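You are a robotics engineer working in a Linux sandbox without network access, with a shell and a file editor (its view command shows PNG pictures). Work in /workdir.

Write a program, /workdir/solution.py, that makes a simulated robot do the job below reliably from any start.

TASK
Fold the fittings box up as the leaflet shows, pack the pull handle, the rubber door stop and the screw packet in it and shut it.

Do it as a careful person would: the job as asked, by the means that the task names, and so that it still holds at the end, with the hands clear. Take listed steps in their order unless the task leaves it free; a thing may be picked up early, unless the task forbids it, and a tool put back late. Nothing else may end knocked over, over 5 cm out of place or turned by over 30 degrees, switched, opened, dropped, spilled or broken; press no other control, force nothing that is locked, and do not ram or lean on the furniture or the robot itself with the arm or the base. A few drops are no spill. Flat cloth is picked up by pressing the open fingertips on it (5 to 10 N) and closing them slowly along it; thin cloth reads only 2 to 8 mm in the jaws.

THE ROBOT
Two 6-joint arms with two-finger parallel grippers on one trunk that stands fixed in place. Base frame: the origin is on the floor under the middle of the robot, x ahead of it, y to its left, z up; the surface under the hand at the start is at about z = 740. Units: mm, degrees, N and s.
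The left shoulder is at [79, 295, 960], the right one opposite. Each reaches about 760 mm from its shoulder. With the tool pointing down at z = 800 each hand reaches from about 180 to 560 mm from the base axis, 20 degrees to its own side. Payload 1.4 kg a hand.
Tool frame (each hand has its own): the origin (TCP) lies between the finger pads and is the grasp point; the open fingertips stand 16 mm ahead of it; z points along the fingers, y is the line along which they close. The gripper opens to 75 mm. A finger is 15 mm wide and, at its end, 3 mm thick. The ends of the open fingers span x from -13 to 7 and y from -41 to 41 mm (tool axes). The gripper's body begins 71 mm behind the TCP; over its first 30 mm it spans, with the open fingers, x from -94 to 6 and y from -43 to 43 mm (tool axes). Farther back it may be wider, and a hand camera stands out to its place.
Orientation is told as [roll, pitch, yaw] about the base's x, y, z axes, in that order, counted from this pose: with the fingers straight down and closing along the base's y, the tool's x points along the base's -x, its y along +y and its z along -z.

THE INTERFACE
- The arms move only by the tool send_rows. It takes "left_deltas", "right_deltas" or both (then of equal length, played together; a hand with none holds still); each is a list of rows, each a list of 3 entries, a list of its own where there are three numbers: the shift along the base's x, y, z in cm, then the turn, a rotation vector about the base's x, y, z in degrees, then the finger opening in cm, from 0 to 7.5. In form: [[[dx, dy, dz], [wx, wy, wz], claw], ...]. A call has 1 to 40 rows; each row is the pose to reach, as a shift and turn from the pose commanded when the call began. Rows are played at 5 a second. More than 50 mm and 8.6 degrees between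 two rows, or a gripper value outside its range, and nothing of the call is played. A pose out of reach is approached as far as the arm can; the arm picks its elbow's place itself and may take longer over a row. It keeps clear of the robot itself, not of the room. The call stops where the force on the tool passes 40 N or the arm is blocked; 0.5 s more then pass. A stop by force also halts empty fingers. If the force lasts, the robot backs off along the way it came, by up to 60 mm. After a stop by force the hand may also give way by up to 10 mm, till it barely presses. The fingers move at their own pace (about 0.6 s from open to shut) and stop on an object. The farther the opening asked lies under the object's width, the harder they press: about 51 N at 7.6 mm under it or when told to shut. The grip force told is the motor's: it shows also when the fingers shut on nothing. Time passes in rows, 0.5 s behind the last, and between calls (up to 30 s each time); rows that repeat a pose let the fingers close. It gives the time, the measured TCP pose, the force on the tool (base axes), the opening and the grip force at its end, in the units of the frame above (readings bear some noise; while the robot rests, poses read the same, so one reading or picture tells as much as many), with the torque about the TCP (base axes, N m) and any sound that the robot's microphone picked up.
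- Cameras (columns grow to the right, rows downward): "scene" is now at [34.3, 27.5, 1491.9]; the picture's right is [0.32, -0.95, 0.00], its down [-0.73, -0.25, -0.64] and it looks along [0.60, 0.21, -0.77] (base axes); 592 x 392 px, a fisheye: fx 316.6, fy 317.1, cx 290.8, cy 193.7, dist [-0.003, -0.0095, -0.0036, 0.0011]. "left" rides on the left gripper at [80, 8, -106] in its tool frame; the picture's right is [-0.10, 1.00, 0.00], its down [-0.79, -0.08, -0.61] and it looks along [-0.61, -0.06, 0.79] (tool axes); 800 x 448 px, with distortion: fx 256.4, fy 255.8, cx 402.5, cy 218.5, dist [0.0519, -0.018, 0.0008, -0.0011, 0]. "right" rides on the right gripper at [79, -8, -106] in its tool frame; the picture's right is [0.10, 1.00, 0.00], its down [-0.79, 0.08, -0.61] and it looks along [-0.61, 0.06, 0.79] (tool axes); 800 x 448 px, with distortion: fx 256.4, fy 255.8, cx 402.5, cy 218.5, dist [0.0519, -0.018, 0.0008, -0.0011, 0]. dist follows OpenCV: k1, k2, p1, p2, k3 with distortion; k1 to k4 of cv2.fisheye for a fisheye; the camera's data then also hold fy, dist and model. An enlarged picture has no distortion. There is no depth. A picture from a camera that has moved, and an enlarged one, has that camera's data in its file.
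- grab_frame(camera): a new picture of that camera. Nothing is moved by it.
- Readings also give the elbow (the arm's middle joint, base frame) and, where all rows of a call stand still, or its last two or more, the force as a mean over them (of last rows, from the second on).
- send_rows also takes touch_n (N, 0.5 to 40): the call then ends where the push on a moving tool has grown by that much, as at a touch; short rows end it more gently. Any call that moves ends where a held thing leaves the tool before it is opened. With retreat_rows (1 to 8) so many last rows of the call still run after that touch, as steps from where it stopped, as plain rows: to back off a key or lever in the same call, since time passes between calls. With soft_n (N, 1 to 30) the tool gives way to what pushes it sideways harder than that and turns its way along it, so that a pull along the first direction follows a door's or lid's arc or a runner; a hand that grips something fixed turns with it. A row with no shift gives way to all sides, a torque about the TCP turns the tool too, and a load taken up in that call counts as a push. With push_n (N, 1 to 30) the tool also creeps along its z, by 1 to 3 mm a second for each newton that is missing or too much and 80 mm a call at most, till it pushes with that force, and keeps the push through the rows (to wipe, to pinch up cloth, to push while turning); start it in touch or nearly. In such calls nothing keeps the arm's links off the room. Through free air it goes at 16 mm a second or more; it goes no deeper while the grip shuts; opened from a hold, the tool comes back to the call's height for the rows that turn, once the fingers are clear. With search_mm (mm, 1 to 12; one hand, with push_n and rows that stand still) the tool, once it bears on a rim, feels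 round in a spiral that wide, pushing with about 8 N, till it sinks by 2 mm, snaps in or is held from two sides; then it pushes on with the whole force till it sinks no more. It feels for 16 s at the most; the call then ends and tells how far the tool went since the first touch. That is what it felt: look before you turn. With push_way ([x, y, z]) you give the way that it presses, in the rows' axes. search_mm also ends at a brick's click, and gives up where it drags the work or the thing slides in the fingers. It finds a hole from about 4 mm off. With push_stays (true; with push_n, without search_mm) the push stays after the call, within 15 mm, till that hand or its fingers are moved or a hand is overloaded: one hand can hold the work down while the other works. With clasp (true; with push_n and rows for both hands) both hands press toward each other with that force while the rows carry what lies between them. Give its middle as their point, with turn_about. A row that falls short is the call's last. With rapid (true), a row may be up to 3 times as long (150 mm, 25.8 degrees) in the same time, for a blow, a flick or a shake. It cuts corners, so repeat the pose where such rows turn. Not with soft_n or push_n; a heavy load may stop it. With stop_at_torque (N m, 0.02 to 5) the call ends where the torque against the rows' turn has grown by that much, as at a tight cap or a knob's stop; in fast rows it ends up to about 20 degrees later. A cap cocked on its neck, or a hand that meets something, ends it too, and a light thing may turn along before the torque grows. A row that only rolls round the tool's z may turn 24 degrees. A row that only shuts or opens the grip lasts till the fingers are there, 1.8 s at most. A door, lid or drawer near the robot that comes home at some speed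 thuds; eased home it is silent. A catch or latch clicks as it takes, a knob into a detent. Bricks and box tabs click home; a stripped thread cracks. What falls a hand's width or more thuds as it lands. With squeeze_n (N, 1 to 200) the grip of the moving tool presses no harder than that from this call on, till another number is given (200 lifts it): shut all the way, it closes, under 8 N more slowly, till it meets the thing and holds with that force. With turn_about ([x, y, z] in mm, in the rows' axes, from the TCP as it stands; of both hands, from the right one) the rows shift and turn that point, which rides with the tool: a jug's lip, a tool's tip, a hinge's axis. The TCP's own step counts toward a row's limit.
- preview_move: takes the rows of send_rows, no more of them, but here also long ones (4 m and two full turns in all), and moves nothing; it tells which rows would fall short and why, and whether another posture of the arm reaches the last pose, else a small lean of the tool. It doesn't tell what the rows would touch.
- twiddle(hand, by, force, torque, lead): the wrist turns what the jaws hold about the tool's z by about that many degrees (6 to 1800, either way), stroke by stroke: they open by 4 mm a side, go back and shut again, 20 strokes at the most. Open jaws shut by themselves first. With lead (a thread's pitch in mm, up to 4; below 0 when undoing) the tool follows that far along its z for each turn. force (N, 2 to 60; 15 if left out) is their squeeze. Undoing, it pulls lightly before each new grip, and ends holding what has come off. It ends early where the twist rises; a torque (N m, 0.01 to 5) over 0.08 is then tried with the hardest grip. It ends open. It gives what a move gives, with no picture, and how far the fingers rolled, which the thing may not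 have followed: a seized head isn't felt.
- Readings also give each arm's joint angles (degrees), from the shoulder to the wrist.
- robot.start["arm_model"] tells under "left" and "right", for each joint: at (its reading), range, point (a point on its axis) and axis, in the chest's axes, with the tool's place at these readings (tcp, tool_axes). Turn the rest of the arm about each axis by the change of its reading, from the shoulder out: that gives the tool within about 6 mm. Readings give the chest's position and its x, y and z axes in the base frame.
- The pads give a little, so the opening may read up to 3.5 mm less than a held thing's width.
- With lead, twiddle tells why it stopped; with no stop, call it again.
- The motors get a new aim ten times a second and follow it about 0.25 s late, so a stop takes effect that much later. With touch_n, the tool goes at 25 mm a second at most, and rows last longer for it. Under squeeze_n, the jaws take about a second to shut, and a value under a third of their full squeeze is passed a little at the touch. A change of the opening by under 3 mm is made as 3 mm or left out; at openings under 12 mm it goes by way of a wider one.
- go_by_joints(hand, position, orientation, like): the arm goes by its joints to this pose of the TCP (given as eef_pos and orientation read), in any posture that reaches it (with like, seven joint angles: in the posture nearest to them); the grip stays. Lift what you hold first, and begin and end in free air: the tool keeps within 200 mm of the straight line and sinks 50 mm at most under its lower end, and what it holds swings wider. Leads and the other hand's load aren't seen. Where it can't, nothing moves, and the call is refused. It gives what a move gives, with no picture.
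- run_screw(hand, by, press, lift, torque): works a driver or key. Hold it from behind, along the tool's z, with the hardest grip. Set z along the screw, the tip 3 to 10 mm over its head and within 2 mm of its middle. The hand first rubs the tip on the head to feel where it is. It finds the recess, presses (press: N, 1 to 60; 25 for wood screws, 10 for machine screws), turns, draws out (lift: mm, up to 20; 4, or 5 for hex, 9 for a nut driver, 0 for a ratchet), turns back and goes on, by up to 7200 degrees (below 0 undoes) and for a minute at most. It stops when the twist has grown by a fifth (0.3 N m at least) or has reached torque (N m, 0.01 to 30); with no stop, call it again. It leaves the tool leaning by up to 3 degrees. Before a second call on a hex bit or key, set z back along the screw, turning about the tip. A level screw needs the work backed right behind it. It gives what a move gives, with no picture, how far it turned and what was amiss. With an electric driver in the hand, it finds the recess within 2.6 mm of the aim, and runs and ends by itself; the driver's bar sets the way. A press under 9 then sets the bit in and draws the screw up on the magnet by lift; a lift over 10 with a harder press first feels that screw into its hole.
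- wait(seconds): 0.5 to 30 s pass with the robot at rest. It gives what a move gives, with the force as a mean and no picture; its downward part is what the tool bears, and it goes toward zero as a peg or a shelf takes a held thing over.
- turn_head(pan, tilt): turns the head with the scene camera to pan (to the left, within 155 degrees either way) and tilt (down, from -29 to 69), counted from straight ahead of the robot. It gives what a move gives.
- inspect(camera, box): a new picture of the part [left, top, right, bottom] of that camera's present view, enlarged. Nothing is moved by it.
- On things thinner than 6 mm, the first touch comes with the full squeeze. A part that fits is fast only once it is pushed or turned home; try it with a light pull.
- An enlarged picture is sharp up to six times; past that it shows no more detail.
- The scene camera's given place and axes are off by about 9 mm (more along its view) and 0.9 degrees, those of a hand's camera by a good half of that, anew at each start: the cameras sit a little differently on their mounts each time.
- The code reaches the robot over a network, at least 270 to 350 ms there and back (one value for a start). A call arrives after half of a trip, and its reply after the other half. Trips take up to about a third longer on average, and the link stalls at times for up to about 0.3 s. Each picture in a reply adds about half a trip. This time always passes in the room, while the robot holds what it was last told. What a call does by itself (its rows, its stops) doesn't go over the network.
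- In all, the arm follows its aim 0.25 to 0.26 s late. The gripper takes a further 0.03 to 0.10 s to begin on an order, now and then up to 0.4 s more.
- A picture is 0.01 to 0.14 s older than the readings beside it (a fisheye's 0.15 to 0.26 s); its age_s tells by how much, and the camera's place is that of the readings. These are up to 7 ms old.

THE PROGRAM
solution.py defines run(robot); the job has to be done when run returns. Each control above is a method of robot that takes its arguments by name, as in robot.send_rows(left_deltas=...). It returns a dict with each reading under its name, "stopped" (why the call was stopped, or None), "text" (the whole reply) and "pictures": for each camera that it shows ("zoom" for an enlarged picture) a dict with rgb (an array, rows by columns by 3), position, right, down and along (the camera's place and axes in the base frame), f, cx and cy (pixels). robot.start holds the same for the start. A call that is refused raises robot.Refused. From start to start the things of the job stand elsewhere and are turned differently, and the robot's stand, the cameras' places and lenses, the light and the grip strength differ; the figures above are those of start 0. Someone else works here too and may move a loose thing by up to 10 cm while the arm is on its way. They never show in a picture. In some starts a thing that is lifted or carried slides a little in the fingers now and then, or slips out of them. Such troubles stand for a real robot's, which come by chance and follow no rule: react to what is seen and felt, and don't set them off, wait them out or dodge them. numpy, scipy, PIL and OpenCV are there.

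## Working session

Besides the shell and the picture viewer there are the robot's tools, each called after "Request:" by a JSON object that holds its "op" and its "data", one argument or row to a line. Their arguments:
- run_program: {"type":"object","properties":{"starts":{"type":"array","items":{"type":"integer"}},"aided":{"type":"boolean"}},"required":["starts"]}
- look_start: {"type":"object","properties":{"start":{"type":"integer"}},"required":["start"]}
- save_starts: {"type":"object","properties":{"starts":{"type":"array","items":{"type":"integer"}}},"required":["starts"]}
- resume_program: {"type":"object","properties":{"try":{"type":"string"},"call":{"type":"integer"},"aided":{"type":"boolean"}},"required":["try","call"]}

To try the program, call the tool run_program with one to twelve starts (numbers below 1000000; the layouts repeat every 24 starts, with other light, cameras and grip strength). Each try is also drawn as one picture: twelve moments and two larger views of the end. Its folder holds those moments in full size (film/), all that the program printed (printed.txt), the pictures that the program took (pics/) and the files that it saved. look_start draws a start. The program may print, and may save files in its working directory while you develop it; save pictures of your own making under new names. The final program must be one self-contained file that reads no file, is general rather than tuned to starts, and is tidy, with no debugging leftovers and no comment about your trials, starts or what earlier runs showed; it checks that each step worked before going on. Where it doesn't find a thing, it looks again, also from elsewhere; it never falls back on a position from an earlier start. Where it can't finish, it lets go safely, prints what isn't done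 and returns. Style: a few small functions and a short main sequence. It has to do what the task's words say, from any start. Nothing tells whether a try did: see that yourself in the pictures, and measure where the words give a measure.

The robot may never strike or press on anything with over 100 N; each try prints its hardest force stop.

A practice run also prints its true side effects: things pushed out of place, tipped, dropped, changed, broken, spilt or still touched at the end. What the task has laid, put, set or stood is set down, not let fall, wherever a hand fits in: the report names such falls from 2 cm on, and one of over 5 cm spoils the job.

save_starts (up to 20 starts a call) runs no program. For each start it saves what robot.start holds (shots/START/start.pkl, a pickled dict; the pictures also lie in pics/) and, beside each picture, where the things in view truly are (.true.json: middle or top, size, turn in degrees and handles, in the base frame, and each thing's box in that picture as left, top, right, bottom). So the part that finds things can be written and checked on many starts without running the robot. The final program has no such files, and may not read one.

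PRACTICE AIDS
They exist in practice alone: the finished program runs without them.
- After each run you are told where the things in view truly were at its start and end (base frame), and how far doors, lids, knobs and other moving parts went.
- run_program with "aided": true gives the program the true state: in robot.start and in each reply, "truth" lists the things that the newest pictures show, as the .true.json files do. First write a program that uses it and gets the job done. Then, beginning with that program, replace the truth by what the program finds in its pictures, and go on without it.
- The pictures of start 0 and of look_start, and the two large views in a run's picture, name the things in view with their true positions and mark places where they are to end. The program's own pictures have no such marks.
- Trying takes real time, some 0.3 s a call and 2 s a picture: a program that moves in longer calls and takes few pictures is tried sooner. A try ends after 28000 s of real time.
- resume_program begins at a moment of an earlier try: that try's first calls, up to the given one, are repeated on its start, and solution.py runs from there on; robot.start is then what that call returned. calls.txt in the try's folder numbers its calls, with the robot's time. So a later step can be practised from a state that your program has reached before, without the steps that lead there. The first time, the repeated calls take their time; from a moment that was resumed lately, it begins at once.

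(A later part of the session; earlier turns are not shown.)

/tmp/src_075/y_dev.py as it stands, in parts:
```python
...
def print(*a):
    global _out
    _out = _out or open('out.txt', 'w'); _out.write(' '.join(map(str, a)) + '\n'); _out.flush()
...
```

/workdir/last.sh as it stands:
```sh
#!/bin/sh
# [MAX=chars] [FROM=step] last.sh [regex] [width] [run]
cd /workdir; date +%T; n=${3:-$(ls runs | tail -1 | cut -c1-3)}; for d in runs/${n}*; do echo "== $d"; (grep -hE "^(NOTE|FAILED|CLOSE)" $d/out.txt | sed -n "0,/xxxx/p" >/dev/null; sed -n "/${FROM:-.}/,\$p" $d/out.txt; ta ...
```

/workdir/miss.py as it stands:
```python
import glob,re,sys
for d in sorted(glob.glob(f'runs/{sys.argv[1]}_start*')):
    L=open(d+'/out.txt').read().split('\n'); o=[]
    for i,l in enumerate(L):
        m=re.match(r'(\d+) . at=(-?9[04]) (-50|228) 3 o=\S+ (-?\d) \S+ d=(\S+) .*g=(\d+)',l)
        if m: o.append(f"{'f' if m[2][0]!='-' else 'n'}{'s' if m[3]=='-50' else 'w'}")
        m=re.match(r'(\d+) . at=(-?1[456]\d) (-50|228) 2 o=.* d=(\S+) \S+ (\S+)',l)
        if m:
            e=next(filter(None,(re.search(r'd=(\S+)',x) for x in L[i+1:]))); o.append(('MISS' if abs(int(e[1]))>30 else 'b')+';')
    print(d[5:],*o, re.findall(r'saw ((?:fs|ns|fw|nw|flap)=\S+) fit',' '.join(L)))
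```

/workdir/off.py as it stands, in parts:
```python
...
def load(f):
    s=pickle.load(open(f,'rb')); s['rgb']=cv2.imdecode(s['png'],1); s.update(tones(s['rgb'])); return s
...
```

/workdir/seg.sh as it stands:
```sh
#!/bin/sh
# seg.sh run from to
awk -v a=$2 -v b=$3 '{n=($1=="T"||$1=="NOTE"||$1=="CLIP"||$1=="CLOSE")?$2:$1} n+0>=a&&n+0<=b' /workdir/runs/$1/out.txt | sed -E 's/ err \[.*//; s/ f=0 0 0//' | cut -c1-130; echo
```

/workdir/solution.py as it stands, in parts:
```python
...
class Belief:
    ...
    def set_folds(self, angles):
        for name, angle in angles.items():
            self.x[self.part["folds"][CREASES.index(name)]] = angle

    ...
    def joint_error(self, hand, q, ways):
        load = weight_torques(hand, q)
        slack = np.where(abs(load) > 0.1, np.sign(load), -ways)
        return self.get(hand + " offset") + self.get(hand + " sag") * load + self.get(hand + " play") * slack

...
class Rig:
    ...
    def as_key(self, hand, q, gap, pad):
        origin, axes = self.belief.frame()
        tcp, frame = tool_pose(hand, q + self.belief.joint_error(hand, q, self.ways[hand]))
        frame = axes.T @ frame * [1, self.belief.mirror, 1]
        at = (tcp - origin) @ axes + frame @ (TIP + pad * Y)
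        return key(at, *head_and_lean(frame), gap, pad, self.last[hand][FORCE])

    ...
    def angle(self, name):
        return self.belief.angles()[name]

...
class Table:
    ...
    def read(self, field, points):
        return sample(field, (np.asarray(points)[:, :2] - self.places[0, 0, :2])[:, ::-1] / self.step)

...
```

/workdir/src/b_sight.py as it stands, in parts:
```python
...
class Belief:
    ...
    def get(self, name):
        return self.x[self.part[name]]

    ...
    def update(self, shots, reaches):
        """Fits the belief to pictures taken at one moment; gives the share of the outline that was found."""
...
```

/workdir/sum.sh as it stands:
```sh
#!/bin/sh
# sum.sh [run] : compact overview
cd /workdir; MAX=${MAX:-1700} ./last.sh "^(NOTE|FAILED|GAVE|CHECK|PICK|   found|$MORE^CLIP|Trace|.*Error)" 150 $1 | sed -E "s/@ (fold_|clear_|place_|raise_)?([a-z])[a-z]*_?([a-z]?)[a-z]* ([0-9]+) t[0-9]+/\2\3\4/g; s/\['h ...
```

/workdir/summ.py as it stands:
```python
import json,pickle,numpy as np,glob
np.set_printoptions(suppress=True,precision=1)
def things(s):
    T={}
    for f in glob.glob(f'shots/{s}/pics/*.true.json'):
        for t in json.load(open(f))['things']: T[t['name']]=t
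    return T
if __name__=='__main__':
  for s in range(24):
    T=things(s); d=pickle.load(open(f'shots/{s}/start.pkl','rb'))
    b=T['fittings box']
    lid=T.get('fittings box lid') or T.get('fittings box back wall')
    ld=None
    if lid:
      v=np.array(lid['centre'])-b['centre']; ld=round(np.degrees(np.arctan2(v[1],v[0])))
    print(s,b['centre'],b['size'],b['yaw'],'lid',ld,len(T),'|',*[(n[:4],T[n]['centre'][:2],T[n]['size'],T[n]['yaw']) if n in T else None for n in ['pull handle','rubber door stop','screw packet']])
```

Request:
{"op": "run_program", "data": {
  "starts": [7,8,12,13,14],
  "aided": true
}}

```text
start 7: the program ran to its end; ended at 978 s after 352 calls; force stops 0; side effects: none; picture: runs/078_start7/film.png
truly, at the start (base frame, mm): fittings box middle [442.0, -135.0, 741.0], turned 19.0 degrees; pull handle middle [642.0, 202.0, 750.0], turned 2.0 degrees; fittings box inside top [441.0, -134.0, 743.0], turned 19.0 degrees; rubber door stop middle [462.0, 342.0, 750.0], turned -117.0 degrees; screw packet middle [674.0, -352.0, 750.0], turned -164.0 degrees; fittings box lid flap middle [348.0, 138.0, 741.0], turned to 0.0 degrees (shut 90.0, open 0.0); fittings box lid middle [378.0, 51.0, 741.0], turned to -0.0 degrees (shut 90.0, open 0.0); fittings box left lid wing middle [267.0, 16.0, 741.0], turned to 0.0 degrees (shut 90.0, open 0.0); fittings box right lid wing middle [486.0, 92.0, 741.0], turned to 0.0 degrees (shut 90.0, open 0.0); fittings box back wall middle [409.0, -40.0, 741.0], turned to -0.0 degrees (shut 90.0, open 0.0); fittings box left side middle [322.0, -176.0, 741.0], turned to 0.0 degrees (shut 90.0, open 0.0); fittings box left back ear middle [290.0, -81.0, 741.0], turned to 0.0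 degrees (shut 90.0, open 0.0); fittings box left front ear middle [356.0, -273.0, 741.0], turned to -0.0 degrees (shut 90.0, open 0.0); fittings box right back ear middle [528.0, 1.0, 741.0], turned to 0.0 degrees (shut 90.0, open 0.0); fittings box front wall middle [475.0, -231.0, 741.0], turned to -0.0 degrees (shut 90.0, open 0.0); fittings box wall top middle [484.0, -258.0, 741.0], turned to -0.0 degrees (shut 90.0, open 0.0)
truly, at the end (base frame, mm): fittings box middle [399.0, -109.0, 741.0], turned 0.0 degrees; rubber door stop middle [343.0, -118.0, 753.0], turned -118.0 degrees; hanger screw middle [470.0, 478.0, 762.0], turned 0.0 degrees; hanger screw middle [470.0, 453.0, 762.0], turned 0.0 degrees; hanger screw middle [470.0, 503.0, 762.0], turned 0.0 degrees; hanger screw middle [470.0, 528.0, 762.0], turned 0.0 degrees; screw block middle [470.0, 490.0, 750.0], turned -90.0 degrees; electric cross screwdriver middle [584.0, 470.0, 899.0], turned -90.0 degrees; way bar (green end pushed in: it drives in; red: o middle [579.0, 470.0, 848.0], slid to 5.0 (shut -5.0, open 5.0); fittings box wall top middle [399.0, -183.0, 791.0], turned to 88.6 degrees (shut 90.0, open 0.0); electric cross screwdriver shaft middle [585.0, 470.0, 795.0], turned to -0.0 degrees (shut 0.0, open 360.0); nylon wheel middle [400.0, 730.0, 745.0], turned -90.0 degrees; fittings box front wall middle [399.0, -186.0, 766.0], turned to 89.4 degrees (shut 90.0, open 0.0); fittings box inner wall middle [399.0, -179.0, 767.0], turned to 90.6 degrees (shut 90.0, open 0.0); tool block middle [585.0, 470.0, 775.0], turned -90.0 degrees; fittings box lid flap middle [399.0, -174.0, 764.0], turned to 84.7 degrees (shut 90.0, open 0.0)
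truly, parts that move: fittings box lid flap turns from 90 (shut) to 0 (open) degrees: 0 at the start, 0 to 107.6 on the way, 84.7 at the end; fittings box lid turns from 90 (shut) to 0 (open) degrees: -0 at the start, -0.7 to 95 on the way, 95 at the end; fittings box left lid wing turns from 90 (shut) to 0 (open) degrees: 0 at the start, 0 to 169.4 on the way, 88.7 at the end; fittings box right lid wing turns from 90 (shut) to 0 (open) degrees: 0 at the start, 0 to 172 on the way, 90.8 at the end; fittings box back wall turns from 90 (shut) to 0 (open) degrees: -0 at the start, -1.3 to 90.6 on the way, 87.6 at the end; fittings box left side turns from 90 (shut) to 0 (open) degrees: 0 at the start, 0 to 139.8 on the way, 89.7 at the end; fittings box left back ear turns from 90 (shut) to 0 (open) degrees: 0 at the start, -10.6 to 164.5 on the way, 90.4 at the end; fittings box left front ear turns from 90 (shut) to 0 (open) degrees: -0 at the start, -10.6 to 138.7 on the way, 89.6 at the end

start 8: the program ran to its end; ended at 888 s after 330 calls; force stops 0; side effects: none; picture: runs/078_start8/film.png
truly, at the start (base frame, mm): fittings box middle [398.0, -134.0, 741.0], turned -16.0 degrees; pull handle middle [604.0, 216.0, 750.0], turned 54.0 degrees; fittings box inside top [398.0, -132.0, 743.0], turned -16.0 degrees; rubber door stop middle [358.0, 370.0, 750.0], turned -144.0 degrees; screw packet middle [543.0, -359.0, 750.0], turned -170.0 degrees; electric cross screwdriver middle [534.0, 470.0, 899.0], turned -90.0 degrees; hanger screw middle [420.0, 503.0, 762.0], turned 0.0 degrees; hanger screw middle [420.0, 478.0, 762.0], turned 0.0 degrees; hanger screw middle [420.0, 528.0, 762.0], turned 0.0 degrees; hanger screw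 middle [420.0, 453.0, 762.0], turned 0.0 degrees; screw block middle [420.0, 490.0, 750.0], turned -90.0 degrees; fittings box front wall middle [370.0, -231.0, 741.0], turned to -0.0 degrees (shut 90.0, open 0.0); way bar (green end pushed in: it drives in; red: o middle [529.0, 470.0, 848.0], slid to 5.0 (shut -5.0, open 5.0); fittings box wall top middle [363.0, -258.0, 741.0], turned to -0.0 degrees (shut 90.0, open 0.0); hub cap middle [350.0, 605.0, 745.0], turned 0.0 degrees; fittings box inner wall middle [355.0, -284.0, 741.0], turned to -0.0 degrees (shut 90.0, open 0.0)
truly, at the end (base frame, mm): fittings box middle [408.0, -102.0, 741.0], turned -1.0 degrees; rubber door stop middle [353.0, -110.0, 753.0], turned -144.0 degrees; electric cross screwdriver middle [534.0, 470.0, 899.0], turned -90.0 degrees; hanger screw middle [420.0, 478.0, 762.0], turned 0.0 degrees; hanger screw middle [420.0, 453.0, 762.0], turned 0.0 degrees; hanger screw middle [420.0, 503.0, 762.0], turned 0.0 degrees; hanger screw middle [420.0, 528.0, 762.0], turned 0.0 degrees; screw block middle [420.0, 490.0, 750.0], turned -90.0 degrees; hub cap middle [350.0, 605.0, 745.0], turned 0.0 degrees; tool block middle [535.0, 470.0, 775.0], turned -90.0 degrees; nylon wheel middle [350.0, 730.0, 745.0], turned -90.0 degrees; fittings box wall top middle [407.0, -176.0, 791.0], turned to 83.1 degrees (shut 90.0, open 0.0); fittings box front wall middle [407.0, -179.0, 766.0], turned to 89.5 degrees (shut 90.0, open 0.0); fittings box inner wall middle [407.0, -172.0, 767.0], turned to 96.0 degrees (shut 90.0, open 0.0); fittings box lid flap middle [407.0, -168.0, 764.0], turned to 84.6 degrees (shut 90.0, open 0.0); nylon wheel middle [350.0, 805.0, 745.0], turned -90.0 degrees
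truly, parts that move: fittings box front wall turns from 90 (shut) to 0 (open) degrees: -0 at the start, -0.1 to 90.6 on the way, 89.5 at the end; way bar (green end pushed in: it drives in; red: o slides from -5 (shut) to 5 (open) mm: 5 at the start, 5 to 5 on the way, 5 at the end; fittings box wall top turns from 90 (shut) to 0 (open) degrees: -0 at the start, -0.4 to 90.6 on the way, 83.1 at the end; fittings box inner wall turns from 90 (shut) to 0 (open) degrees: -0 at the start, -0 to 108.8 on the way, 96 at the end; electric cross screwdriver shaft turns from 0 (shut) to 360 (open) degrees: -0 at the start, -0 to -0 on the way, -0 at the end; fittings box left front ear turns from 90 (shut) to 0 (open) degrees: -0 at the start, -13.4 to 137.8 on the way, 89.6 at the end; fittings box left side turns from 90 (shut) to 0 (open) degrees: 0 at the start, 0 to 141.1 on the way, 89.7 at the end; fittings box left lid wing turns from 90 (shut) to 0 (open) degrees: 0 at the start, 0 to 166.1 on the way, 87.9 at the end

start 12: the program ran to its end; ended at 899 s after 335 calls; force stops 0; side effects: none; picture: runs/078_start12/film.png
truly, at the start (base frame, mm): fittings box middle [447.0, -42.0, 741.0], turned 2.0 degrees; pull handle middle [635.0, 328.0, 750.0], turned 116.0 degrees; fittings box inside top [447.0, -41.0, 743.0], turned 2.0 degrees; rubber door stop middle [421.0, 350.0, 750.0], turned -3.0 degrees; screw packet middle [433.0, -299.0, 750.0], turned 149.0 degrees; fittings box left lid wing middle [324.0, 153.0, 741.0], turned to 0.0 degrees (shut 90.0, open 0.0); fittings box left side middle [321.0, -47.0, 741.0], turned to 0.0 degrees (shut 90.0, open 0.0); fittings box left back ear middle [317.0, 54.0, 741.0], turned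 to 0.0 degrees (shut 90.0, open 0.0); fittings box left front ear middle [325.0, -149.0, 741.0], turned to -0.0 degrees (shut 90.0, open 0.0); fittings box lid middle [440.0, 155.0, 741.0], turned to 0.0 degrees (shut 90.0, open 0.0); fittings box lid flap middle [436.0, 246.0, 741.0], turned to 0.0 degrees (shut 90.0, open 0.0); fittings box back wall middle [443.0, 59.0, 741.0], turned to -0.0 degrees (shut 90.0, open 0.0); fittings box front wall middle [451.0, -144.0, 741.0], turned to -0.0 degrees (shut 90.0, open 0.0); fittings box wall top middle [452.0, -171.0, 741.0], turned to -0.0 degrees (shut 90.0, open 0.0); fittings box inner wall middle [453.0, -199.0, 741.0], turned to -0.0 degrees (shut 90.0, open 0.0); fittings box right lid wing middle [555.0, 162.0, 741.0], turned to 0.0 degrees (shut 90.0, open 0.0)
truly, at the end (base frame, mm): fittings box middle [402.0, -101.0, 741.0], turned 1.0 degrees; rubber door stop middle [348.0, -108.0, 753.0], turned -17.0 degrees; hanger screw middle [420.0, 503.0, 762.0], turned 0.0 degrees; electric cross screwdriver middle [534.0, 520.0, 899.0], turned -90.0 degrees; hanger screw middle [420.0, 528.0, 762.0], turned 0.0 degrees; hanger screw middle [420.0, 553.0, 762.0], turned 0.0 degrees; hanger screw middle [420.0, 578.0, 762.0], turned 0.0 degrees; screw block middle [420.0, 540.0, 750.0], turned -90.0 degrees; way bar (green end pushed in: it drives in; red: o middle [529.0, 520.0, 848.0], slid to 5.0 (shut -5.0, open 5.0); tool block middle [535.0, 520.0, 775.0], turned -90.0 degrees; fittings box wall top middle [403.0, -174.0, 791.0], turned to 80.9 degrees (shut 90.0, open 0.0); fittings box front wall middle [403.0, -178.0, 766.0], turned to 89.5 degrees (shut 90.0, open 0.0); fittings box inner wall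 middle [403.0, -170.0, 768.0], turned to 98.1 degrees (shut 90.0, open 0.0); nylon wheel middle [350.0, 780.0, 745.0], turned -90.0 degrees; fittings box lid flap middle [403.0, -166.0, 766.0], turned to 85.7 degrees (shut 90.0, open 0.0); fittings box left side middle [300.0, -102.0, 766.0], turned to 89.5 degrees (shut 90.0, open 0.0)
truly, parts that move: fittings box left lid wing turns from 90 (shut) to 0 (open) degrees: 0 at the start, 0 to 167.3 on the way, 87.9 at the end; fittings box left side turns from 90 (shut) to 0 (open) degrees: 0 at the start, 0 to 139.5 on the way, 89.5 at the end; fittings box left back ear turns from 90 (shut) to 0 (open) degrees: 0 at the start, -9.8 to 164.3 on the way, 91.5 at the end; fittings box left front ear turns from 90 (shut) to 0 (open) degrees: -0 at the start, -9.8 to 140 on the way, 89.6 at the end; fittings box lid turns from 90 (shut) to 0 (open) degrees: 0 at the start, -0.4 to 94.1 on the way, 94.1 at the end; fittings box lid flap turns from 90 (shut) to 0 (open) degrees: 0 at the start, 0 to 108.3 on the way, 85.7 at the end; fittings box back wall turns from 90 (shut) to 0 (open) degrees: -0 at the start, -0.5 to 90.5 on the way, 87.5 at the end; fittings box front wall turns from 90 (shut) to 0 (open) degrees: -0 at the start, -0.1 to 91.1 on the way, 89.5 at the end

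start 13: the program ran to its end; ended at 975 s after 355 calls; force stops 0; side effects: none; picture: runs/078_start13/film.png
truly, at the start (base frame, mm): fittings box middle [411.0, -31.0, 741.0], turned 157.0 degrees; pull handle middle [513.0, 295.0, 750.0], turned 158.0 degrees; fittings box inside top [410.0, -32.0, 743.0], turned 157.0 degrees; rubber door stop middle [498.0, 194.0, 750.0], turned 140.0 degrees; screw packet middle [404.0, -429.0, 750.0], turned 107.0 degrees; fittings box right front ear middle [335.0, 113.0, 741.0], turned to -0.0 degrees (shut 90.0, open 0.0); fittings box lid middle [333.0, -212.0, 741.0], turned to 0.0 degrees (shut 90.0, open 0.0); fittings box right lid wing middle [226.0, -170.0, 741.0], turned to 0.0 degrees (shut 90.0, open 0.0); fittings box back wall middle [371.0, -124.0, 741.0], turned to -0.0 degrees (shut 90.0, open 0.0); fittings box right back ear middle [255.0, -74.0, 741.0], turned to 0.0 degrees (shut 90.0, open 0.0); fittings box right side middle [295.0, 19.0, 741.0], turned to 0.0 degrees (shut 90.0, open 0.0); fittings box lid flap middle [297.0, -296.0, 741.0], turned to 0.0 degrees (shut 90.0, open 0.0); fittings box wall top middle [462.0, 88.0, 741.0], turned to -0.0 degrees (shut 90.0, open 0.0); fittings box front wall middle [451.0, 62.0, 741.0], turned to -0.0 degrees (shut 90.0, open 0.0); fittings box inner wall middle [472.0, 113.0, 741.0], turned to -0.0 degrees (shut 90.0, open 0.0); fittings box left lid wing middle [439.0, -261.0, 741.0], turned to 0.0 degrees (shut 90.0, open 0.0)
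truly, at the end (base frame, mm): fittings box middle [395.0, 111.0, 741.0], turned -180.0 degrees; fittings box inside top [395.0, 109.0, 743.0], turned -180.0 degrees; electric cross screwdriver middle [486.0, 467.0, 899.0], turned -90.0 degrees; hanger screw middle [370.0, 478.0, 762.0], turned 0.0 degrees; hanger screw middle [370.0, 453.0, 762.0], turned 0.0 degrees; hanger screw middle [370.0, 428.0, 762.0], turned 0.0 degrees; hanger screw middle [370.0, 403.0, 762.0], turned 0.0 degrees; way bar (green end pushed in: it drives in; red: o middle [480.0, 466.0, 849.0], slid to 5.0 (shut -5.0, open 5.0); screw block middle [370.0, 440.0, 750.0], turned -90.0 degrees; electric cross screwdriver shaft middle [485.0, 465.0, 795.0], turned to 0.0 degrees (shut 0.0, open 360.0); tool block middle [484.0, 465.0, 775.0], turned -100.0 degrees; nylon wheel middle [300.0, 680.0, 745.0], turned -90.0 degrees; nylon wheel middle [300.0, 755.0, 745.0], turned -90.0 degrees; fittings box wall top middle [394.0, 185.0, 790.0], turned to 94.5 degrees (shut 90.0, open 0.0); fittings box front wall middle [394.0, 188.0, 766.0], turned to 89.5 degrees (shut 90.0, open 0.0); fittings box inner wall middle [394.0, 181.0, 766.0], turned to 84.7 degrees (shut 90.0, open 0.0)
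truly, parts that move: fittings box right front ear turns from 90 (shut) to 0 (open) degrees: -0 at the start, -7.6 to 139 on the way, 89.6 at the end; fittings box lid turns from 90 (shut) to 0 (open) degrees: 0 at the start, -0.7 to 95.1 on the way, 95.1 at the end; fittings box right lid wing turns from 90 (shut) to 0 (open) degrees: 0 at the start, 0 to 169.6 on the way, 88.1 at the end; fittings box back wall turns from 90 (shut) to 0 (open) degrees: -0 at the start, -1.3 to 90.5 on the way, 87.6 at the end; fittings box right back ear turns from 90 (shut) to 0 (open) degrees: 0 at the start, -7.6 to 164.3 on the way, 89.4 at the end; fittings box right side turns from 90 (shut) to 0 (open) degrees: 0 at the start, 0 to 138.9 on the way, 89.8 at the end; fittings box lid flap turns from 90 (shut) to 0 (open) degrees: 0 at the start, 0 to 108.1 on the way, 84.6 at the end; fittings box wall top turns from 90 (shut) to 0 (open) degrees: -0 at the start, -0 to 95 on the way, 94.5 at the end

start 14: the program ran to its end; ended at 857 s after 310 calls; force stops 0; side effects: none; picture: runs/078_start14/film.png
truly, at the start (base frame, mm): fittings box middle [417.0, -16.0, 741.0], turned -23.0 degrees; pull handle middle [546.0, 355.0, 750.0], turned -17.0 degrees; fittings box inside top [418.0, -15.0, 743.0], turned -23.0 degrees; rubber door stop middle [388.0, 324.0, 750.0], turned 51.0 degrees; screw packet middle [551.0, -348.0, 750.0], turned 57.0 degrees; hanger screw middle [370.0, 528.0, 762.0], turned 0.0 degrees; hanger screw middle [370.0, 503.0, 762.0], turned 0.0 degrees; hub cap middle [300.0, 605.0, 745.0], turned 0.0 degrees; electric cross screwdriver middle [484.0, 470.0, 899.0], turned -90.0 degrees; hanger screw middle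 [370.0, 478.0, 762.0], turned 0.0 degrees; fittings box wall top middle [368.0, -136.0, 741.0], turned to 0.0 degrees (shut 90.0, open 0.0); fittings box inner wall middle [357.0, -161.0, 741.0], turned to 0.0 degrees (shut 90.0, open 0.0); fittings box left front ear middle [262.0, -63.0, 741.0], turned to -0.0 degrees (shut 90.0, open 0.0); fittings box front wall middle [378.0, -110.0, 741.0], turned to -0.0 degrees (shut 90.0, open 0.0); screw block middle [370.0, 490.0, 750.0], turned -90.0 degrees; hub cap middle [300.0, 660.0, 745.0], turned 0.0 degrees
truly, at the end (base frame, mm): fittings box middle [382.0, -93.0, 741.0], turned -2.0 degrees; rubber door stop middle [327.0, -98.0, 753.0], turned 48.0 degrees; electric cross screwdriver middle [484.0, 470.0, 899.0], turned -90.0 degrees; hanger screw middle [370.0, 478.0, 762.0], turned 0.0 degrees; hanger screw middle [370.0, 453.0, 762.0], turned 0.0 degrees; hanger screw middle [370.0, 503.0, 762.0], turned 0.0 degrees; hanger screw middle [370.0, 528.0, 762.0], turned 0.0 degrees; way bar (green end pushed in: it drives in; red: o middle [479.0, 470.0, 848.0], slid to 5.0 (shut -5.0, open 5.0); screw block middle [370.0, 490.0, 750.0], turned -90.0 degrees; electric cross screwdriver shaft middle [485.0, 470.0, 795.0], turned to -0.0 degrees (shut 0.0, open 360.0); hub cap middle [300.0, 660.0, 745.0], turned 0.0 degrees; tool block middle [485.0, 470.0, 775.0], turned -90.0 degrees; nylon wheel middle [300.0, 730.0, 745.0], turned -90.0 degrees; fittings box wall top middle [380.0, -167.0, 791.0], turned to 87.6 degrees (shut 90.0, open 0.0); fittings box front wall middle [380.0, -170.0, 766.0], turned to 89.4 degrees (shut 90.0, open 0.0); fittings box inner wall middle [380.0, -163.0, 767.0], turned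 to 91.5 degrees (shut 90.0, open 0.0)
truly, parts that move: fittings box wall top turns from 90 (shut) to 0 (open) degrees: 0 at the start, -0.1 to 97.5 on the way, 87.6 at the end; fittings box inner wall turns from 90 (shut) to 0 (open) degrees: 0 at the start, -0.1 to 104.5 on the way, 91.5 at the end; fittings box left front ear turns from 90 (shut) to 0 (open) degrees: -0 at the start, -13.8 to 140.4 on the way, 89.6 at the end; fittings box front wall turns from 90 (shut) to 0 (open) degrees: -0 at the start, -0.1 to 90.5 on the way, 89.4 at the end; way bar (green end pushed in: it drives in; red: o slides from -5 (shut) to 5 (open) mm: 5 at the start, 5 to 5 on the way, 5 at the end; electric cross screwdriver shaft turns from 0 (shut) to 360 (open) degrees: -0 at the start, -0 to -0 on the way, -0 at the end; fittings box left lid wing turns from 90 (shut) to 0 (open) degrees: 0 at the start, 0 to 168.3 on the way, 88.5 at the end; fittings box left back ear turns from 90 (shut) to 0 (open) degrees: 0 at the start, -13.7 to 163.8 on the way, 89.6 at the end
```

```bash
cd /workdir; ./sum.sh; python3 miss.py 078
```

```text
01:24:32
== runs/078_start12
c25; found 29 pull [624,332,117] 0.84/0.55 e11 rubb [410,351,0] 0.87/0.42 e11 scre [430,-295,150] 0.88/0.45 e5;37 scre c22 p12 g39; found 46 scre [456,-346,0] 0.59/0.44 e8;t47;s87;be111;fe135;179 CLICK;f184;w213;f228;b246;259 pull c35 p12 g16; found 268 pull [390,-45,0] 0.94/0.54 e5;276 rubb c0 p12 g36; found 285 rubb [342,-99,0] 0.92/0.44 e5;293 scre c12 p12 g39; found 302 scre [408,-110,0] 0.90/0.38 e5;p302;s334;
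== runs/078_start13
c25; found 29 pull [515,286,156] 0.89/0.49 e9 rubb [499,187,0] 0.86/0.54 e7 scre [394,-432,102] 0.85/0.24 e11;37 rubb c0 p12 g35; found 46 rubb [299,316,0] 0.85/0.54 e6;t47;s81;be105;fe129;138 ['the left forearm leant on something, up to 5 N'];176 CLICK;f181;w210;f225;FAILED 240 the box did not stay where it was pinned ;FAILED 254 the box did not stay where it was pinned ;b265;278 pull c14 p12 g16; found 287 pull [388,69,177] 0.89/0.44 e5;296 rubb c0 p12 g36; found 305 rubb [339,123,0] 0.91/0.53 e4;313 scre c22 p12 g39; found 322 scre [410,114,0] 0.92/0.16 e5;p322;s354;
== runs/078_start14
c25; found 29 pull [560,349,162] 0.87/0.52 e15 rubb [403,321,0] 0.86/0.45 e16 scre [564,-351,54] 0.72/0.30 e13;t30;CLIP 31 left [ 4.4 -7.5 105.5 87. -1.1 2.6];CLIP 34 left [ -0.3 -7.4 103.9 86.7 0.3 -1.3];CLIP 36 left [33.8 2.7 95.3 87. 0.3 31.7];CLIP 39 left [ 1.2 -7.6 103.4 87.5 0.3 0.3];CLIP 41 left [34. 3.7 95.1 86.8 0.8 32. ];s66;be90;fe114;154 CLICK;f159;CLIP 160 left [ 0.5 -7.5 105.5 87.3 -0.7 -0.4];CLIP 163 left [ 1.2 -7.6 103.4 87.5 0.3 0.2];w188;f203;b221;CLIP 222 left [ 0.2 -6.8 104.3 86.5 -2. -0.7];CLIP 228 left [33.8 2.7 95.3 87. 0.3 31.7];234 pull c22 p12 g16;CLIP 239 left [ -0.4 -7.4 105.5 87.2 -1.8 -1.4]; found 243 pull [387,-47,177] 0.93/0.52 e14;CLIP 245 left [33.8 2.7 95.3 87. 0.3 31.7];251 rubb c0 p12 g35;CLIP 255 left [-53.6 56.1 31.3 86.7 -10.2 -53.6];CLIP 256 left [ 1.3 -7.6 103.8 87.5 -1.4 0.3]; found 260 rubb [340,-99,0] 0.91/0.46 e13;268 scre c13 p12 g39; found 277 scre [408,-110,0] 0.88/0.30 e14;p277;CLIP 281 left [34.2 6.8 94.3 87. 1. 32.2];s309;CLIP 310 left [ 0.8 -7.6 103.5 87.5 -2. -0.2];
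== runs/078_start7
c25; found 29 pull [642,199,3] 0.84/0.52 e3 rubb [464,341,0] 0.88/0.49 e2 scre [672,-352,18] 0.76/0.31 e2;37 pull c20 p28 g16; found 46 pull [374,289,0] 0.79/0.41 e2;t47;s88;be112;fe136;180 CLICK;f185;w213;f228;b246;259 pull c9 p12 g16; found 268 pull [391,-64,0] 0.85/0.38 e1;276 rubb c0 p12 g35; found 285 rubb [344,-115,0] 0.91/0.49 e1;293 scre c31 p36 g40; found 302 scre [394,-349,0] 0.88/0.22 e2;310 scre c16 p12 g39; found 319 scre [413,-129,0] 0.92/0.22 e2;p319;s351;
== runs/078_start8
c25; found 29 pull [591,216,54] 0.87/0.50 e13 rubb [344,369,0] 0.89/0.48 e14 scre [537,-356,12] 0.90/0.45 e7;37 pull c18 p20 g16; found 46 pull [509,269,0] 0.89/0.52 e12;t47;s88;be112;fe136;180 CLICK;f185;w209;f224;b241;254 pull c0 p12 g16; found 263 pull [393,-56,0] 0.88/0.52 e10;271 rubb c1 p12 g35; found 280 rubb [346,-109,0] 0.91/0.48 e8;288 scre c11 p12 g39; found 297 scre [408,-120,0] 0.91/0.30 e6;p297;s329;
078_start12 fs fs b; ns b; fw b; nw b; ['fs=76', 'ns=72', 'fw=94', 'nw=86', 'flap=46(49)']
078_start13 fs b; ns b; fw b; nw b; ['fs=72', 'ns=70', 'fw=92', 'nw=88', 'flap=52']
078_start14 fs b; ns b; fw b; nw b; ['fs=76', 'ns=74', 'fw=94', 'nw=88', 'flap=50']
078_start7 fs b; ns b; fw fw b; nw b; ['fs=76', 'ns=74', 'fw=92', 'nw=88', 'flap=48(51)']
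078_start8 fs fs b; ns b; fw b; nw b; ['fs=74', 'ns=76', 'fw=92', 'nw=86', 'flap=44']
```

```bash
cd /workdir; ./seg.sh 078_start13 136 142;  ./seg.sh 078_start13 225 265; python3 - <<'E'
import json,glob
for s in range(24):
    T={}
    for f in glob.glob(f'shots/{s}/**/*.true.json',recursive=True): T.update({t['name']:t for t in json.load(open(f))['things']})
    for n in ('electric cross screwdriver','tool block'):
        if n in T and s==8: print(T[n])
import pickle
seen={}
for d in sorted(glob.glob('runs/07*_start*')):
    s=int(d.split('start')[1])
    for f in sorted(glob.glob(d+'/shots/*.pkl'))[:1]:
        t=pickle.load(open(f,'rb'))['T'].get('electric cross screwdriver')
        if t: seen[s]=t['centre'][:2]
print(sorted(seen.items()))
for d in ('077_start6','078_start13'):
    last=None
    for f in sorted(glob.glob(f'runs/{d}/shots/*.pkl')):
        T=pickle.load(open(f,'rb'))['T']; t=T.get('electric cross screwdriver')
        if t:
            k=(t['centre'],t['yaw'])
            print(f[-7:-4],k if k!=last else '',end=' '); last=k
    print()
E
```

```text
136 l at=-25 -125 3 o=180 0 -38 d=-2 -3 -2 f=0 1 -15 F=1 3 -19 g=44
137 l at=-25 -121 48 o=180 0 0 d=0 -1 -1 F=-4 -1 1 g=65
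NOTE 138 ['the left forearm leant on something, up to 5 N']
138 l at=-20 -188 2 o=180 0 35 d=6 1 1 F=0 -1 -3 g=70
139 l at=-20 -67 88 o=180 0 0 d=1 -2 2 f=0 1 -1 F=4 3 -1 g=70
   T 140 front=81 top=10 inner=24 ffe=86 nfe=86 
141 l at=-20 -163 110 o=180 0 0 d=1 -1 1 F=1 -1 3 g=70
142 l at=0 -205 115 o=180 0 0 d=0 -1 1 F=5 -1 0 g=70

225 l at=0 -205 115 o=180 0 0 d=0 0 0 F=3 -1 -1 g=0
226 l at=-15 20 13 o=180 0 42 d=-2 1 -1 F=0 1 -3 g=0
227 l at=-15 20 3 o=180 0 42 d=0 0 -1 f=0 0 -16 F=1 -6 -23 g=0
   T 228 inner=98 y=94 tilt=2 | saw  fit 0.76
229 r at=-30 283 20 o=183 11 -38 d=-2 0 0 F=0 -1 -2 g=39
230 r at=-30 283 20 o=183 11 -38 d=0 0 -1 F=2 1 -2 g=3
232 r at=-30 180 181 o=179 10 14 d=3 2 -1 F=4 -5 2 g=2
233 r at=-30 258 102 o=181 10 -14 d=2 -2 1 F=-1 0 -1 g=2
234 r at=-30 258 102 o=181 10 -14 d=-2 2 -3 F=-1 0 -1 g=40
235 r at=-30 348 132 o=181 10 -14 d=-1 1 -1 F=1 0 -1 g=40
237 l at=-17 22 90 o=180 0 42 d=0 0 1 F=-1 0 2 g=0
238 l at=-140 -382 250 o=181 0 0 d=-1 -1 -1 F=2 -3 2 g=0
238 r at=-148 558 250 o=181 0 0 d=-1 1 -1 F=2 3 2 g=40
   T 241 y=99 tilt=0 | saw  fit 0.69
242 l at=-15 20 13 o=180 0 42 d=-4 0 2 F=0 1 -3 g=0
243 l at=-15 20 3 o=180 0 42 d=-2 -5 3 f=0 0 -16 F=4 -2 -30 g=0
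   T 244 top=91 inner=88 back=14 | saw  fit 0.58
245 r at=-10 310 16 o=180 0 -52 d=-1 0 0 F=3 1 -3 g=0
246 r at=-10 117 75 o=180 0 -52 d=-1 5 -2 F=-1 -4 -3 g=0
247 r at=-10 68 80 o=180 0 -52 d=0 4 -7 f=0 -3 -1 F=3 -6 -2 g=0
248 r at=-10 320 40 o=180 0 -52 d=0 1 0 F=5 4 -1 g=0
249 r at=0 335 115 o=180 0 0 d=0 0 0 F=5 -2 0 g=0
251 l at=-17 13 90 o=180 0 42 d=1 0 0 F=0 -1 2 g=0
252 l at=-143 -376 250 o=180 0 0 d=0 -1 1 F=3 -3 3 g=0
252 r at=-141 564 250 o=180 0 0 d=2 1 0 F=3 2 3 g=0
   T 255 x=393 y=101 | saw  fit 0.74
256 l at=-15 20 13 o=180 0 42 d=-5 1 1 F=0 1 -2 g=0
257 l at=-15 20 3 o=180 0 42 d=1 2 0 f=0 0 -16 F=3 -5 -24 g=0
   T 258 top=95 inner=84 back=34 | saw  fit 0.63
259 r at=-10 310 16 o=180 0 -52 d=-2 1 0 F=4 1 -3 g=0
260 r at=-10 117 75 o=180 0 -52 d=-2 1 -2 F=0 -1 -2 g=0
261 r at=-10 68 80 o=180 0 -52 d=-2 3 -6 f=0 -3 -1 F=5 -4 -3 g=0
262 r at=-10 320 40 o=180 0 -52 d=0 1 -1 F=5 3 -2 g=0
263 r at=0 335 115 o=180 0 0 d=-1 -1 0 F=4 -1 0 g=0
   T 264 back=40 y=104 | saw back=42 lid=-3(0) fit 0.57
265 l at=0 -205 115 o=180 0 0 d=-1 0 0 F=2 -1 2 g=0

{'name': 'electric cross screwdriver', 'centre': [534.0, 470.0, 899.0], 'size': [42.0, 42.0, 134.0], 'yaw': -90.0, 'tilt': 0, 'foot_top_z': [832.0, 966.0], 'box': [359, 284, 406, 376]}
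[(0, [484.0, 520.0]), (1, [584.0, 470.0]), (2, [434.0, 570.0]), (3, [584.0, 470.0]), (4, [484.0, 470.0]), (5, [584.0, 470.0]), (6, [484.0, 420.0]), (7, [584.0, 470.0]), (8, [534.0, 470.0]), (9, [534.0, 570.0]), (10, [484.0, 520.0]), (11, [434.0, 520.0]), (12, [534.0, 520.0]), (13, [484.0, 420.0]), (14, [484.0, 470.0]), (18, [534.0, 570.0]), (19, [434.0, 520.0]), (20, [534.0, 620.0]), (21, [434.0, 520.0])]
003 ([484.0, 420.0, 899.0], -90.0) 004  022  025  026  027  028  029  032  034  043  044  045  046  051  062  063  064  065  066  071  125  201  221  257 ([485.0, 423.0, 899.0], -99.0) 258  259  260  263  265  274  275  276  277  280  282  291  292  293  294  297  299  308  309  310  311  314  343  
003 ([484.0, 420.0, 899.0], -90.0) 004  025  026  027  028  029  032  034  043  044  045  046  047  052  057  070  080  108  109  118  119  128  132  154 ([483.0, 423.0, 899.0], -81.0) 186  239  240  241  253  254  255  267  268  269  270  273  275  284  285  286  287  290  292  302  303  304  305  308  310  319  320  321  322  354 ([486.0, 467.0, 899.0], -90.0) 
```

```bash
cd /workdir; cat dry.py dstep.py | cut -c1-220; python3 - <<'E'
import json,glob
for s in (15,16,17,22,23):
    T={}
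    for f in glob.glob(f'shots/{s}/**/*.true.json',recursive=True): T.update({t['name']:t for t in json.load(open(f))['things']})
    print(s,[(n,T[n]['centre']) for n in ('electric cross screwdriver','tool block','screw block') if n in T][:1])
E
```

```text
"""kinematic dry run: perfect robot, no pictures. dry.py [v] [layouts]"""
import sys,os,pickle,numpy as np,warnings; warnings.simplefilter('ignore')
from scipy.spatial.transform import Rotation as Ro
from summ import things
for n in [int(a) for a in sys.argv[1:] if a!='v'] or [1]:
    os.chdir('/workdir'); T=things(n); os.makedirs('/tmp/dry_start12',exist_ok=True); os.chdir('/tmp/dry_start12')
    G={'__name__':'sol'}; exec(open('/workdir/solution.py').read(),G); G.update(FROM=None,TO='',PEEKS='',TRIES=1)
    m=1 if abs(T['fittings box']['yaw'])<90 else -1
    P={k:np.array([*T[k]['centre'][:2],T[k]['yaw']%180]) if k in T else np.array([450.,-350,0]) for k in G['THINGS']}
    B=G['Belief']; B.update=lambda *a,**k:1; B.learn_mount=lambda *a:0
    B.search_box=lambda s,*a:(s.mirror*m,list(G['true_place'](T,m)))
    B.search_thing=lambda s,shot,name,*a:[(2,*P[name])]; B.check_thing=lambda *a:(1,np.zeros(3))
    cur=[0]; pk=G['pick_up']; sd=G['set_down']; sl=G['slide_box']
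    def pick(rig,t,name,p): cur[0]=name; return pk(rig,t,name,p)
    def put(rig,g,h,p,f): sd(rig,g,h,p,f); P[cur[0]]=np.array([*p[:2],0]); G['print']('PUT',p)
    def slide(rig): sl(rig); rig.belief.x[:3]=G['work_place'](rig.belief)+eval(os.environ.get('OFF','0'))
    def look(rig,*ch):
        for c in ch:
            for k in c[0]:
                a={'flap':55}.get(k,90)
                if k in G['FRONT']: a=G['LOCKED'][k] if c[0] is G['LOCKED'] else dict(front=46,top=38,inner=25)[k]
                if k in('back','lid') and 'flap' not in c[0]: a=dict(back=15,lid=0)[k] if len(c)<60 else dict(back=35,lid=23)[k]
                if ' ear' in k and len(ch)==1: a=-12
                rig.belief.set_folds({k:a})
    G.update(find_things=G['_find'],pick_up=pick,set_down=put,slide_box=slide,look=look)
    G['Rig'].where=lambda s,h,pad=None:s.as_key(h,s.aim[h],0,s.last[h][7] if pad is None else pad)[:3]
    G['Rig'].gap=lambda s,h:max(s.reply[h+'_finger_gap'],0) or 40
    G['Rig'].shoot=G['_shoot']
    class R:
        Refused=KeyboardInterrupt
        def __init__(s):
            s.start=pickle.load(open(f'/workdir/shots/{n}/start.pkl','rb')); s.r=dict(s.start); s.r['text']='t: 0 click'; s.r['stopped']=None; s.r['pictures']['zoom']=s.r['pictures']['scene']
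        def send_rows(s,**kw):
            s.r=dict(s.r)
            for h in ('left','right'):
                if h+'_deltas' in kw:
                    d=kw[h+'_deltas'][-1]; k=len(kw[h+'_deltas'])
                    s.r[h+'_eef_pos']=np.add(s.r[h+'_eef_pos'],np.array(d[0])*10); s.r[h+'_finger_gap']=d[2]*10
                    s.r[h+'_orientation']=(Ro.from_rotvec(d[1],degrees=True)*Ro.from_euler('xyz',s.r[h+'_orientation'],degrees=True)).as_euler('xyz',degrees=True)
            s.r['t']+=k*.2+.9
            return s.r
        def turn_head(s,**k): return s.r
        wait=grab_frame=inspect=turn_head
    G['run'](R()); print(n,'; '.join(' '.join(l.split()) for l in open('out.txt') if 'v' in sys.argv or l.startswith(('CLIP','CLOSE','FAIL','PICK','PUT')+(('CHECK',) if len(sys.argv)<3 else ()))))
"""dstep.py run_startN tag step : kinematic dry run of one step from a checkpoint"""
import sys,os,pickle,numpy as np,warnings; warnings.simplefilter('ignore')
from scipy.spatial.transform import Rotation as Ro
run,tag,step=sys.argv[1:4]; n=int(run.split('start')[1]); os.makedirs(f'/tmp/dry_start{n}',exist_ok=True); os.chdir(f'/tmp/dry_start{n}')
G={'__name__':'sol'}; exec(open('/workdir/solution.py').read(),G); G.update(look=lambda *a:0, peek=lambda *a:0)
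d=pickle.load(open(f'/workdir/runs/{run}/ck_{tag}.pkl','rb'))[0]
class R:
    Refused=KeyboardInterrupt
    def __init__(s):
        s.r={'t':0,'text':'t: 0 click','stopped':None}
        for h in ('left','right'):
            p,F=G['tool_pose'](h,d['command'][h]); s.r.update({h+'_eef_pos':p,h+'_orientation':Ro.from_matrix(F@G['DOWN']).as_euler('xyz',degrees=True),h+'_finger_gap':0,h+'_force':[0,0,0]})
        s.start=s.r
    def send_rows(s,**kw):
        s.r=dict(s.r)
        for h in ('left','right'):
            if h+'_deltas' in kw:
                d=kw[h+'_deltas'][-1]; k=len(kw[h+'_deltas'])
                s.r[h+'_eef_pos']=np.add(s.r[h+'_eef_pos'],np.array(d[0])*10); s.r[h+'_finger_gap']=d[2]*10
                s.r[h+'_orientation']=(Ro.from_rotvec(d[1],degrees=True)*Ro.from_euler('xyz',s.r[h+'_orientation'],degrees=True)).as_euler('xyz',degrees=True)
        s.r['t']+=k*.2+.9
        return s.r
    def wait(s,**k): return s.r
rig=G['restore'](R(),run[:3],tag); G['RIG'][:]=[rig]
mv=G['Rig'].move
def move(s,*a,**k):
    mv(s,*a,**k); g={h:s.last[h][6] for h in s.last}
    G['print']('      clear aim',round(G['clearance']({h:np.r_[s.aim[h],g[h]] for h in g})),'cmd',round(G['clearance']({h:np.r_[s.command[h],g[h]] for h in g})))
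G['Rig'].move=move
try: G[step](rig)
except G['Failed']: pass
import re
print(re.sub(r' d=\S+ \S+ \S+| F=.*| f=0 0 0','',open('out.txt').read()).replace('\n      clear',' | clear'))
15 []
16 [('electric cross screwdriver', [484.0, 570.0, 899.0])]
17 []
22 []
23 []
```

```bash
cd /workdir; cat > dry2.py <<'E'
"""dry2.py run_startN [dx dy] : kinematic dry run of the folding steps; clearance to the neighbour's screwdriver and between the arms"""
import sys,os,pickle,numpy as np,warnings; warnings.simplefilter('ignore')
from scipy.spatial.transform import Rotation as Ro
run=sys.argv[1]; n=int(run.split('start')[1]); os.makedirs(f'/tmp/dry_start{n}',exist_ok=True); os.chdir(f'/tmp/dry_start{n}')
G={'__name__':'sol'}; exec(open('/workdir/solution.py').read(),G)
def look(rig,*ch):
    for c in ch:
        for k in c[0]:
            a={'flap':50}.get(k,90)
            if k in G['FRONT']: a=G['LOCKED'][k] if c[0] is G['LOCKED'] else dict(front=38,top=5,inner=8)[k] if rig.angle('top')<1 or (k=='inner' and rig.angle('top')<6) else dict(front=38,top=38,inner=10)[k]
            if k in('back','lid') and 'flap' not in c[0]: a=dict(back=15 if rig.angle('back')<5 else 38,lid=0)[k]
            if ' ear' in k and len(ch)==1 and 'front' not in c[0]: a=-12
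            rig.belief.set_folds({k:a})
G.update(look=look, peek=lambda *a:0, place_box=lambda *a:0)
d=pickle.load(open(f'/workdir/runs/{run}/ck_clear_table.pkl','rb'))[0]
class R:
    Refused=KeyboardInterrupt
    def __init__(s):
        s.r={'t':0,'text':'t: 0 click','stopped':None}
        for h in ('left','right'):
            p,F=G['tool_pose'](h,d['command'][h]); s.r.update({h+'_eef_pos':p,h+'_orientation':Ro.from_matrix(F@G['DOWN']).as_euler('xyz',degrees=True),h+'_finger_gap':0,h+'_force':[0,0,0],h+'_gripper_force':50})
        s.start=s.r
    def send_rows(s,**kw):
        s.r=dict(s.r)
        for h in ('left','right'):
            if h+'_deltas' in kw:
                d=kw[h+'_deltas'][-1]; k=len(kw[h+'_deltas'])
                s.r[h+'_eef_pos']=np.add(s.r[h+'_eef_pos'],np.array(d[0])*10); s.r[h+'_finger_gap']=d[2]*10
                s.r[h+'_orientation']=(Ro.from_rotvec(d[1],degrees=True)*Ro.from_euler('xyz',s.r[h+'_orientation'],degrees=True)).as_euler('xyz',degrees=True)
        s.r['t']+=k*.2+.9
        return s.r
    def wait(s,**k): return s.r
rig=G['restore'](R(),run[:3],'clear_table'); G['RIG'][:]=[rig]; G['VERBOSE'][0]=0
rig.belief.x[:3]=G['work_place'](rig)+[*map(float,sys.argv[2:4] or (0,0)),0]
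G['Rig'].where=lambda s,h,pad=None:s.as_key(h,s.aim[h],0,s.last[h][7] if pad is None else pad)[:3]
G['Rig'].gap=lambda s,h:max(s.reply[h+'_finger_gap'],0) or 40
turn,Y,Z,_S=G['turn'],G['Y'],G['Z'],G['_S']
def balls(h,q,g):
    S=np.r_[_S,[[0,x,s*(g/2+y),z,r] for s in (1,-1) for x,y,z,r in ((3,2,12,4),(0,8,-15,9),(-8,15,-52,16),(-50,10,-55,12))]]
    p,a,F=G['chain'](h,q); f=S[:,0].astype(int); Rs=np.array([F,turn(q[0]*Z)@turn(sum(q[1:4])*Y),turn(q[0]*Z)@turn(sum(q[1:3])*Y)])
    return p[[-1,4,3]][f]+np.einsum('kij,kj->ki',Rs[f],S[:,1:4]*[1,G['SIDE'][h],1]),S[:,4]
ma=G['Rig'].motor_aim; W={}
def motor_aim(s,h,row):
    q,pr=ma(s,h,row); C,r=balls(h,q+s.belief.joint_error(h,q,s.ways[h]),row[6]); C[:,1]*=G['SIDE'][h]
    c=np.hypot(np.maximum(0,np.hypot(C[:,0]-484,C[:,1]-420)-21),np.maximum(0,C[:,2]-966))-r; k=c.argmin()
    fr=sys._getframe(3); key=(fr.f_code.co_name,fr.f_lineno,h[0])
    if c[k]<W.get(key,(45,))[0]: W[key]=(round(c[k]),int(k),C[k].round().tolist(),row[:6].round().tolist())
    return q,pr
G['Rig'].motor_aim=motor_aim
for f in G['STEPS'][1:]:
    if f.__name__!='pack':
        try: G['attempt'](rig,f,1)
        except G['Failed'] as e: print(e)
    else: G['hands_aside'](rig)
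for k,v in W.items():
    if k[2]=='l': print(k[:2],*v)
print([' '.join(l.split()) for l in open('out.txt') if l.startswith(('CLIP','CLOSE'))])
E
python3 dry2.py 078_start13 0 12; python3 dry2.py 077_start6 0 0
```

```text
('withdraw', 802) 18 18 [446.0, 386.0, 926.0] [0.0, -205.0, 115.0, 180.0, 0.0, 0.0]
('swing_ear', 1297) 34 7 [454.0, 364.0, 928.0] [99.0, -139.0, 97.0, 270.0, 0.0, 23.0]
('swing_ear', 1298) 30 7 [486.0, 360.0, 816.0] [108.0, -117.0, 11.0, 270.0, -13.0, 36.0]
('swing_ear', 1300) 39 7 [439.0, 367.0, 822.0] [93.0, -127.0, 26.0, 270.0, 5.0, 36.0]
('pinch_ear', 1307) 30 7 [465.0, 363.0, 889.0] [78.0, -127.0, 78.0, 270.0, 3.0, 32.0]
('bend', 1245) -8 12 [430.0, 370.0, 986.0] [-20.0, -188.0, 2.0, 180.0, 0.0, 35.0]
('bend', 1246) -1 12 [429.0, 360.0, 986.0] [-20.0, -179.0, 2.0, 180.0, 0.0, 35.0]
('crease_top', 1357) -10 11 [487.0, 380.0, 964.0] [-18.0, -166.0, 94.0, 180.0, 0.0, 39.0]
('crease_top', 1358) -3 11 [487.0, 373.0, 957.0] [-18.0, -160.0, 87.0, 180.0, 0.0, 39.0]
('grasp', 758) 20 12 [428.0, 333.0, 986.0] [-18.0, -114.0, 30.0, 180.0, 0.0, 39.0]
('crease_top', 1361) 25 12 [427.0, 328.0, 990.0] [-18.0, -114.0, 30.0, 180.0, 0.0, 37.0]
('bring_lid_over', 1521) 18 11 [445.0, 371.0, 987.0] [-29.0, -123.0, 142.0, 110.0, 0.0, 38.0]
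('bring_lid_over', 1522) 34 12 [403.0, 332.0, 953.0] [0.0, -60.0, 52.0, 92.0, 0.0, 48.0]
('bring_lid_over', 1530) -16 11 [469.0, 390.0, 904.0] [-2.0, -129.0, 79.0, 107.0, 0.0, 44.0]
['CLOSE 193 18']
('lift_lid', 1452) 31 11 [443.0, 350.0, 946.0] [-30.0, 315.0, 57.0, 184.0, 11.0, -40.0]
('raise_back', 1481) -32 12 [448.0, 379.0, 941.0] [-10.0, 310.0, 16.0, 180.0, 0.0, -52.0]
('raise_back', 1482) -22 12 [446.0, 369.0, 941.0] [-10.0, 300.0, 16.0, 180.0, 0.0, -52.0]
('raise_back', 1487) -41 12 [450.0, 390.0, 964.0] [-10.0, 320.0, 40.0, 180.0, 0.0, -52.0]
('withdraw', 802) -39 12 [450.0, 390.0, 974.0] [-10.0, 320.0, 50.0, 180.0, 0.0, -52.0]
('bring_lid_over', 1527) -15 12 [446.0, 368.0, 991.0] [-10.0, 300.0, 65.0, 180.0, 0.0, -52.0]
('bring_lid_over', 1528) -7 12 [444.0, 358.0, 990.0] [-10.0, 290.0, 64.0, 180.0, 0.0, -52.0]
['CLOSE 212 12']
```

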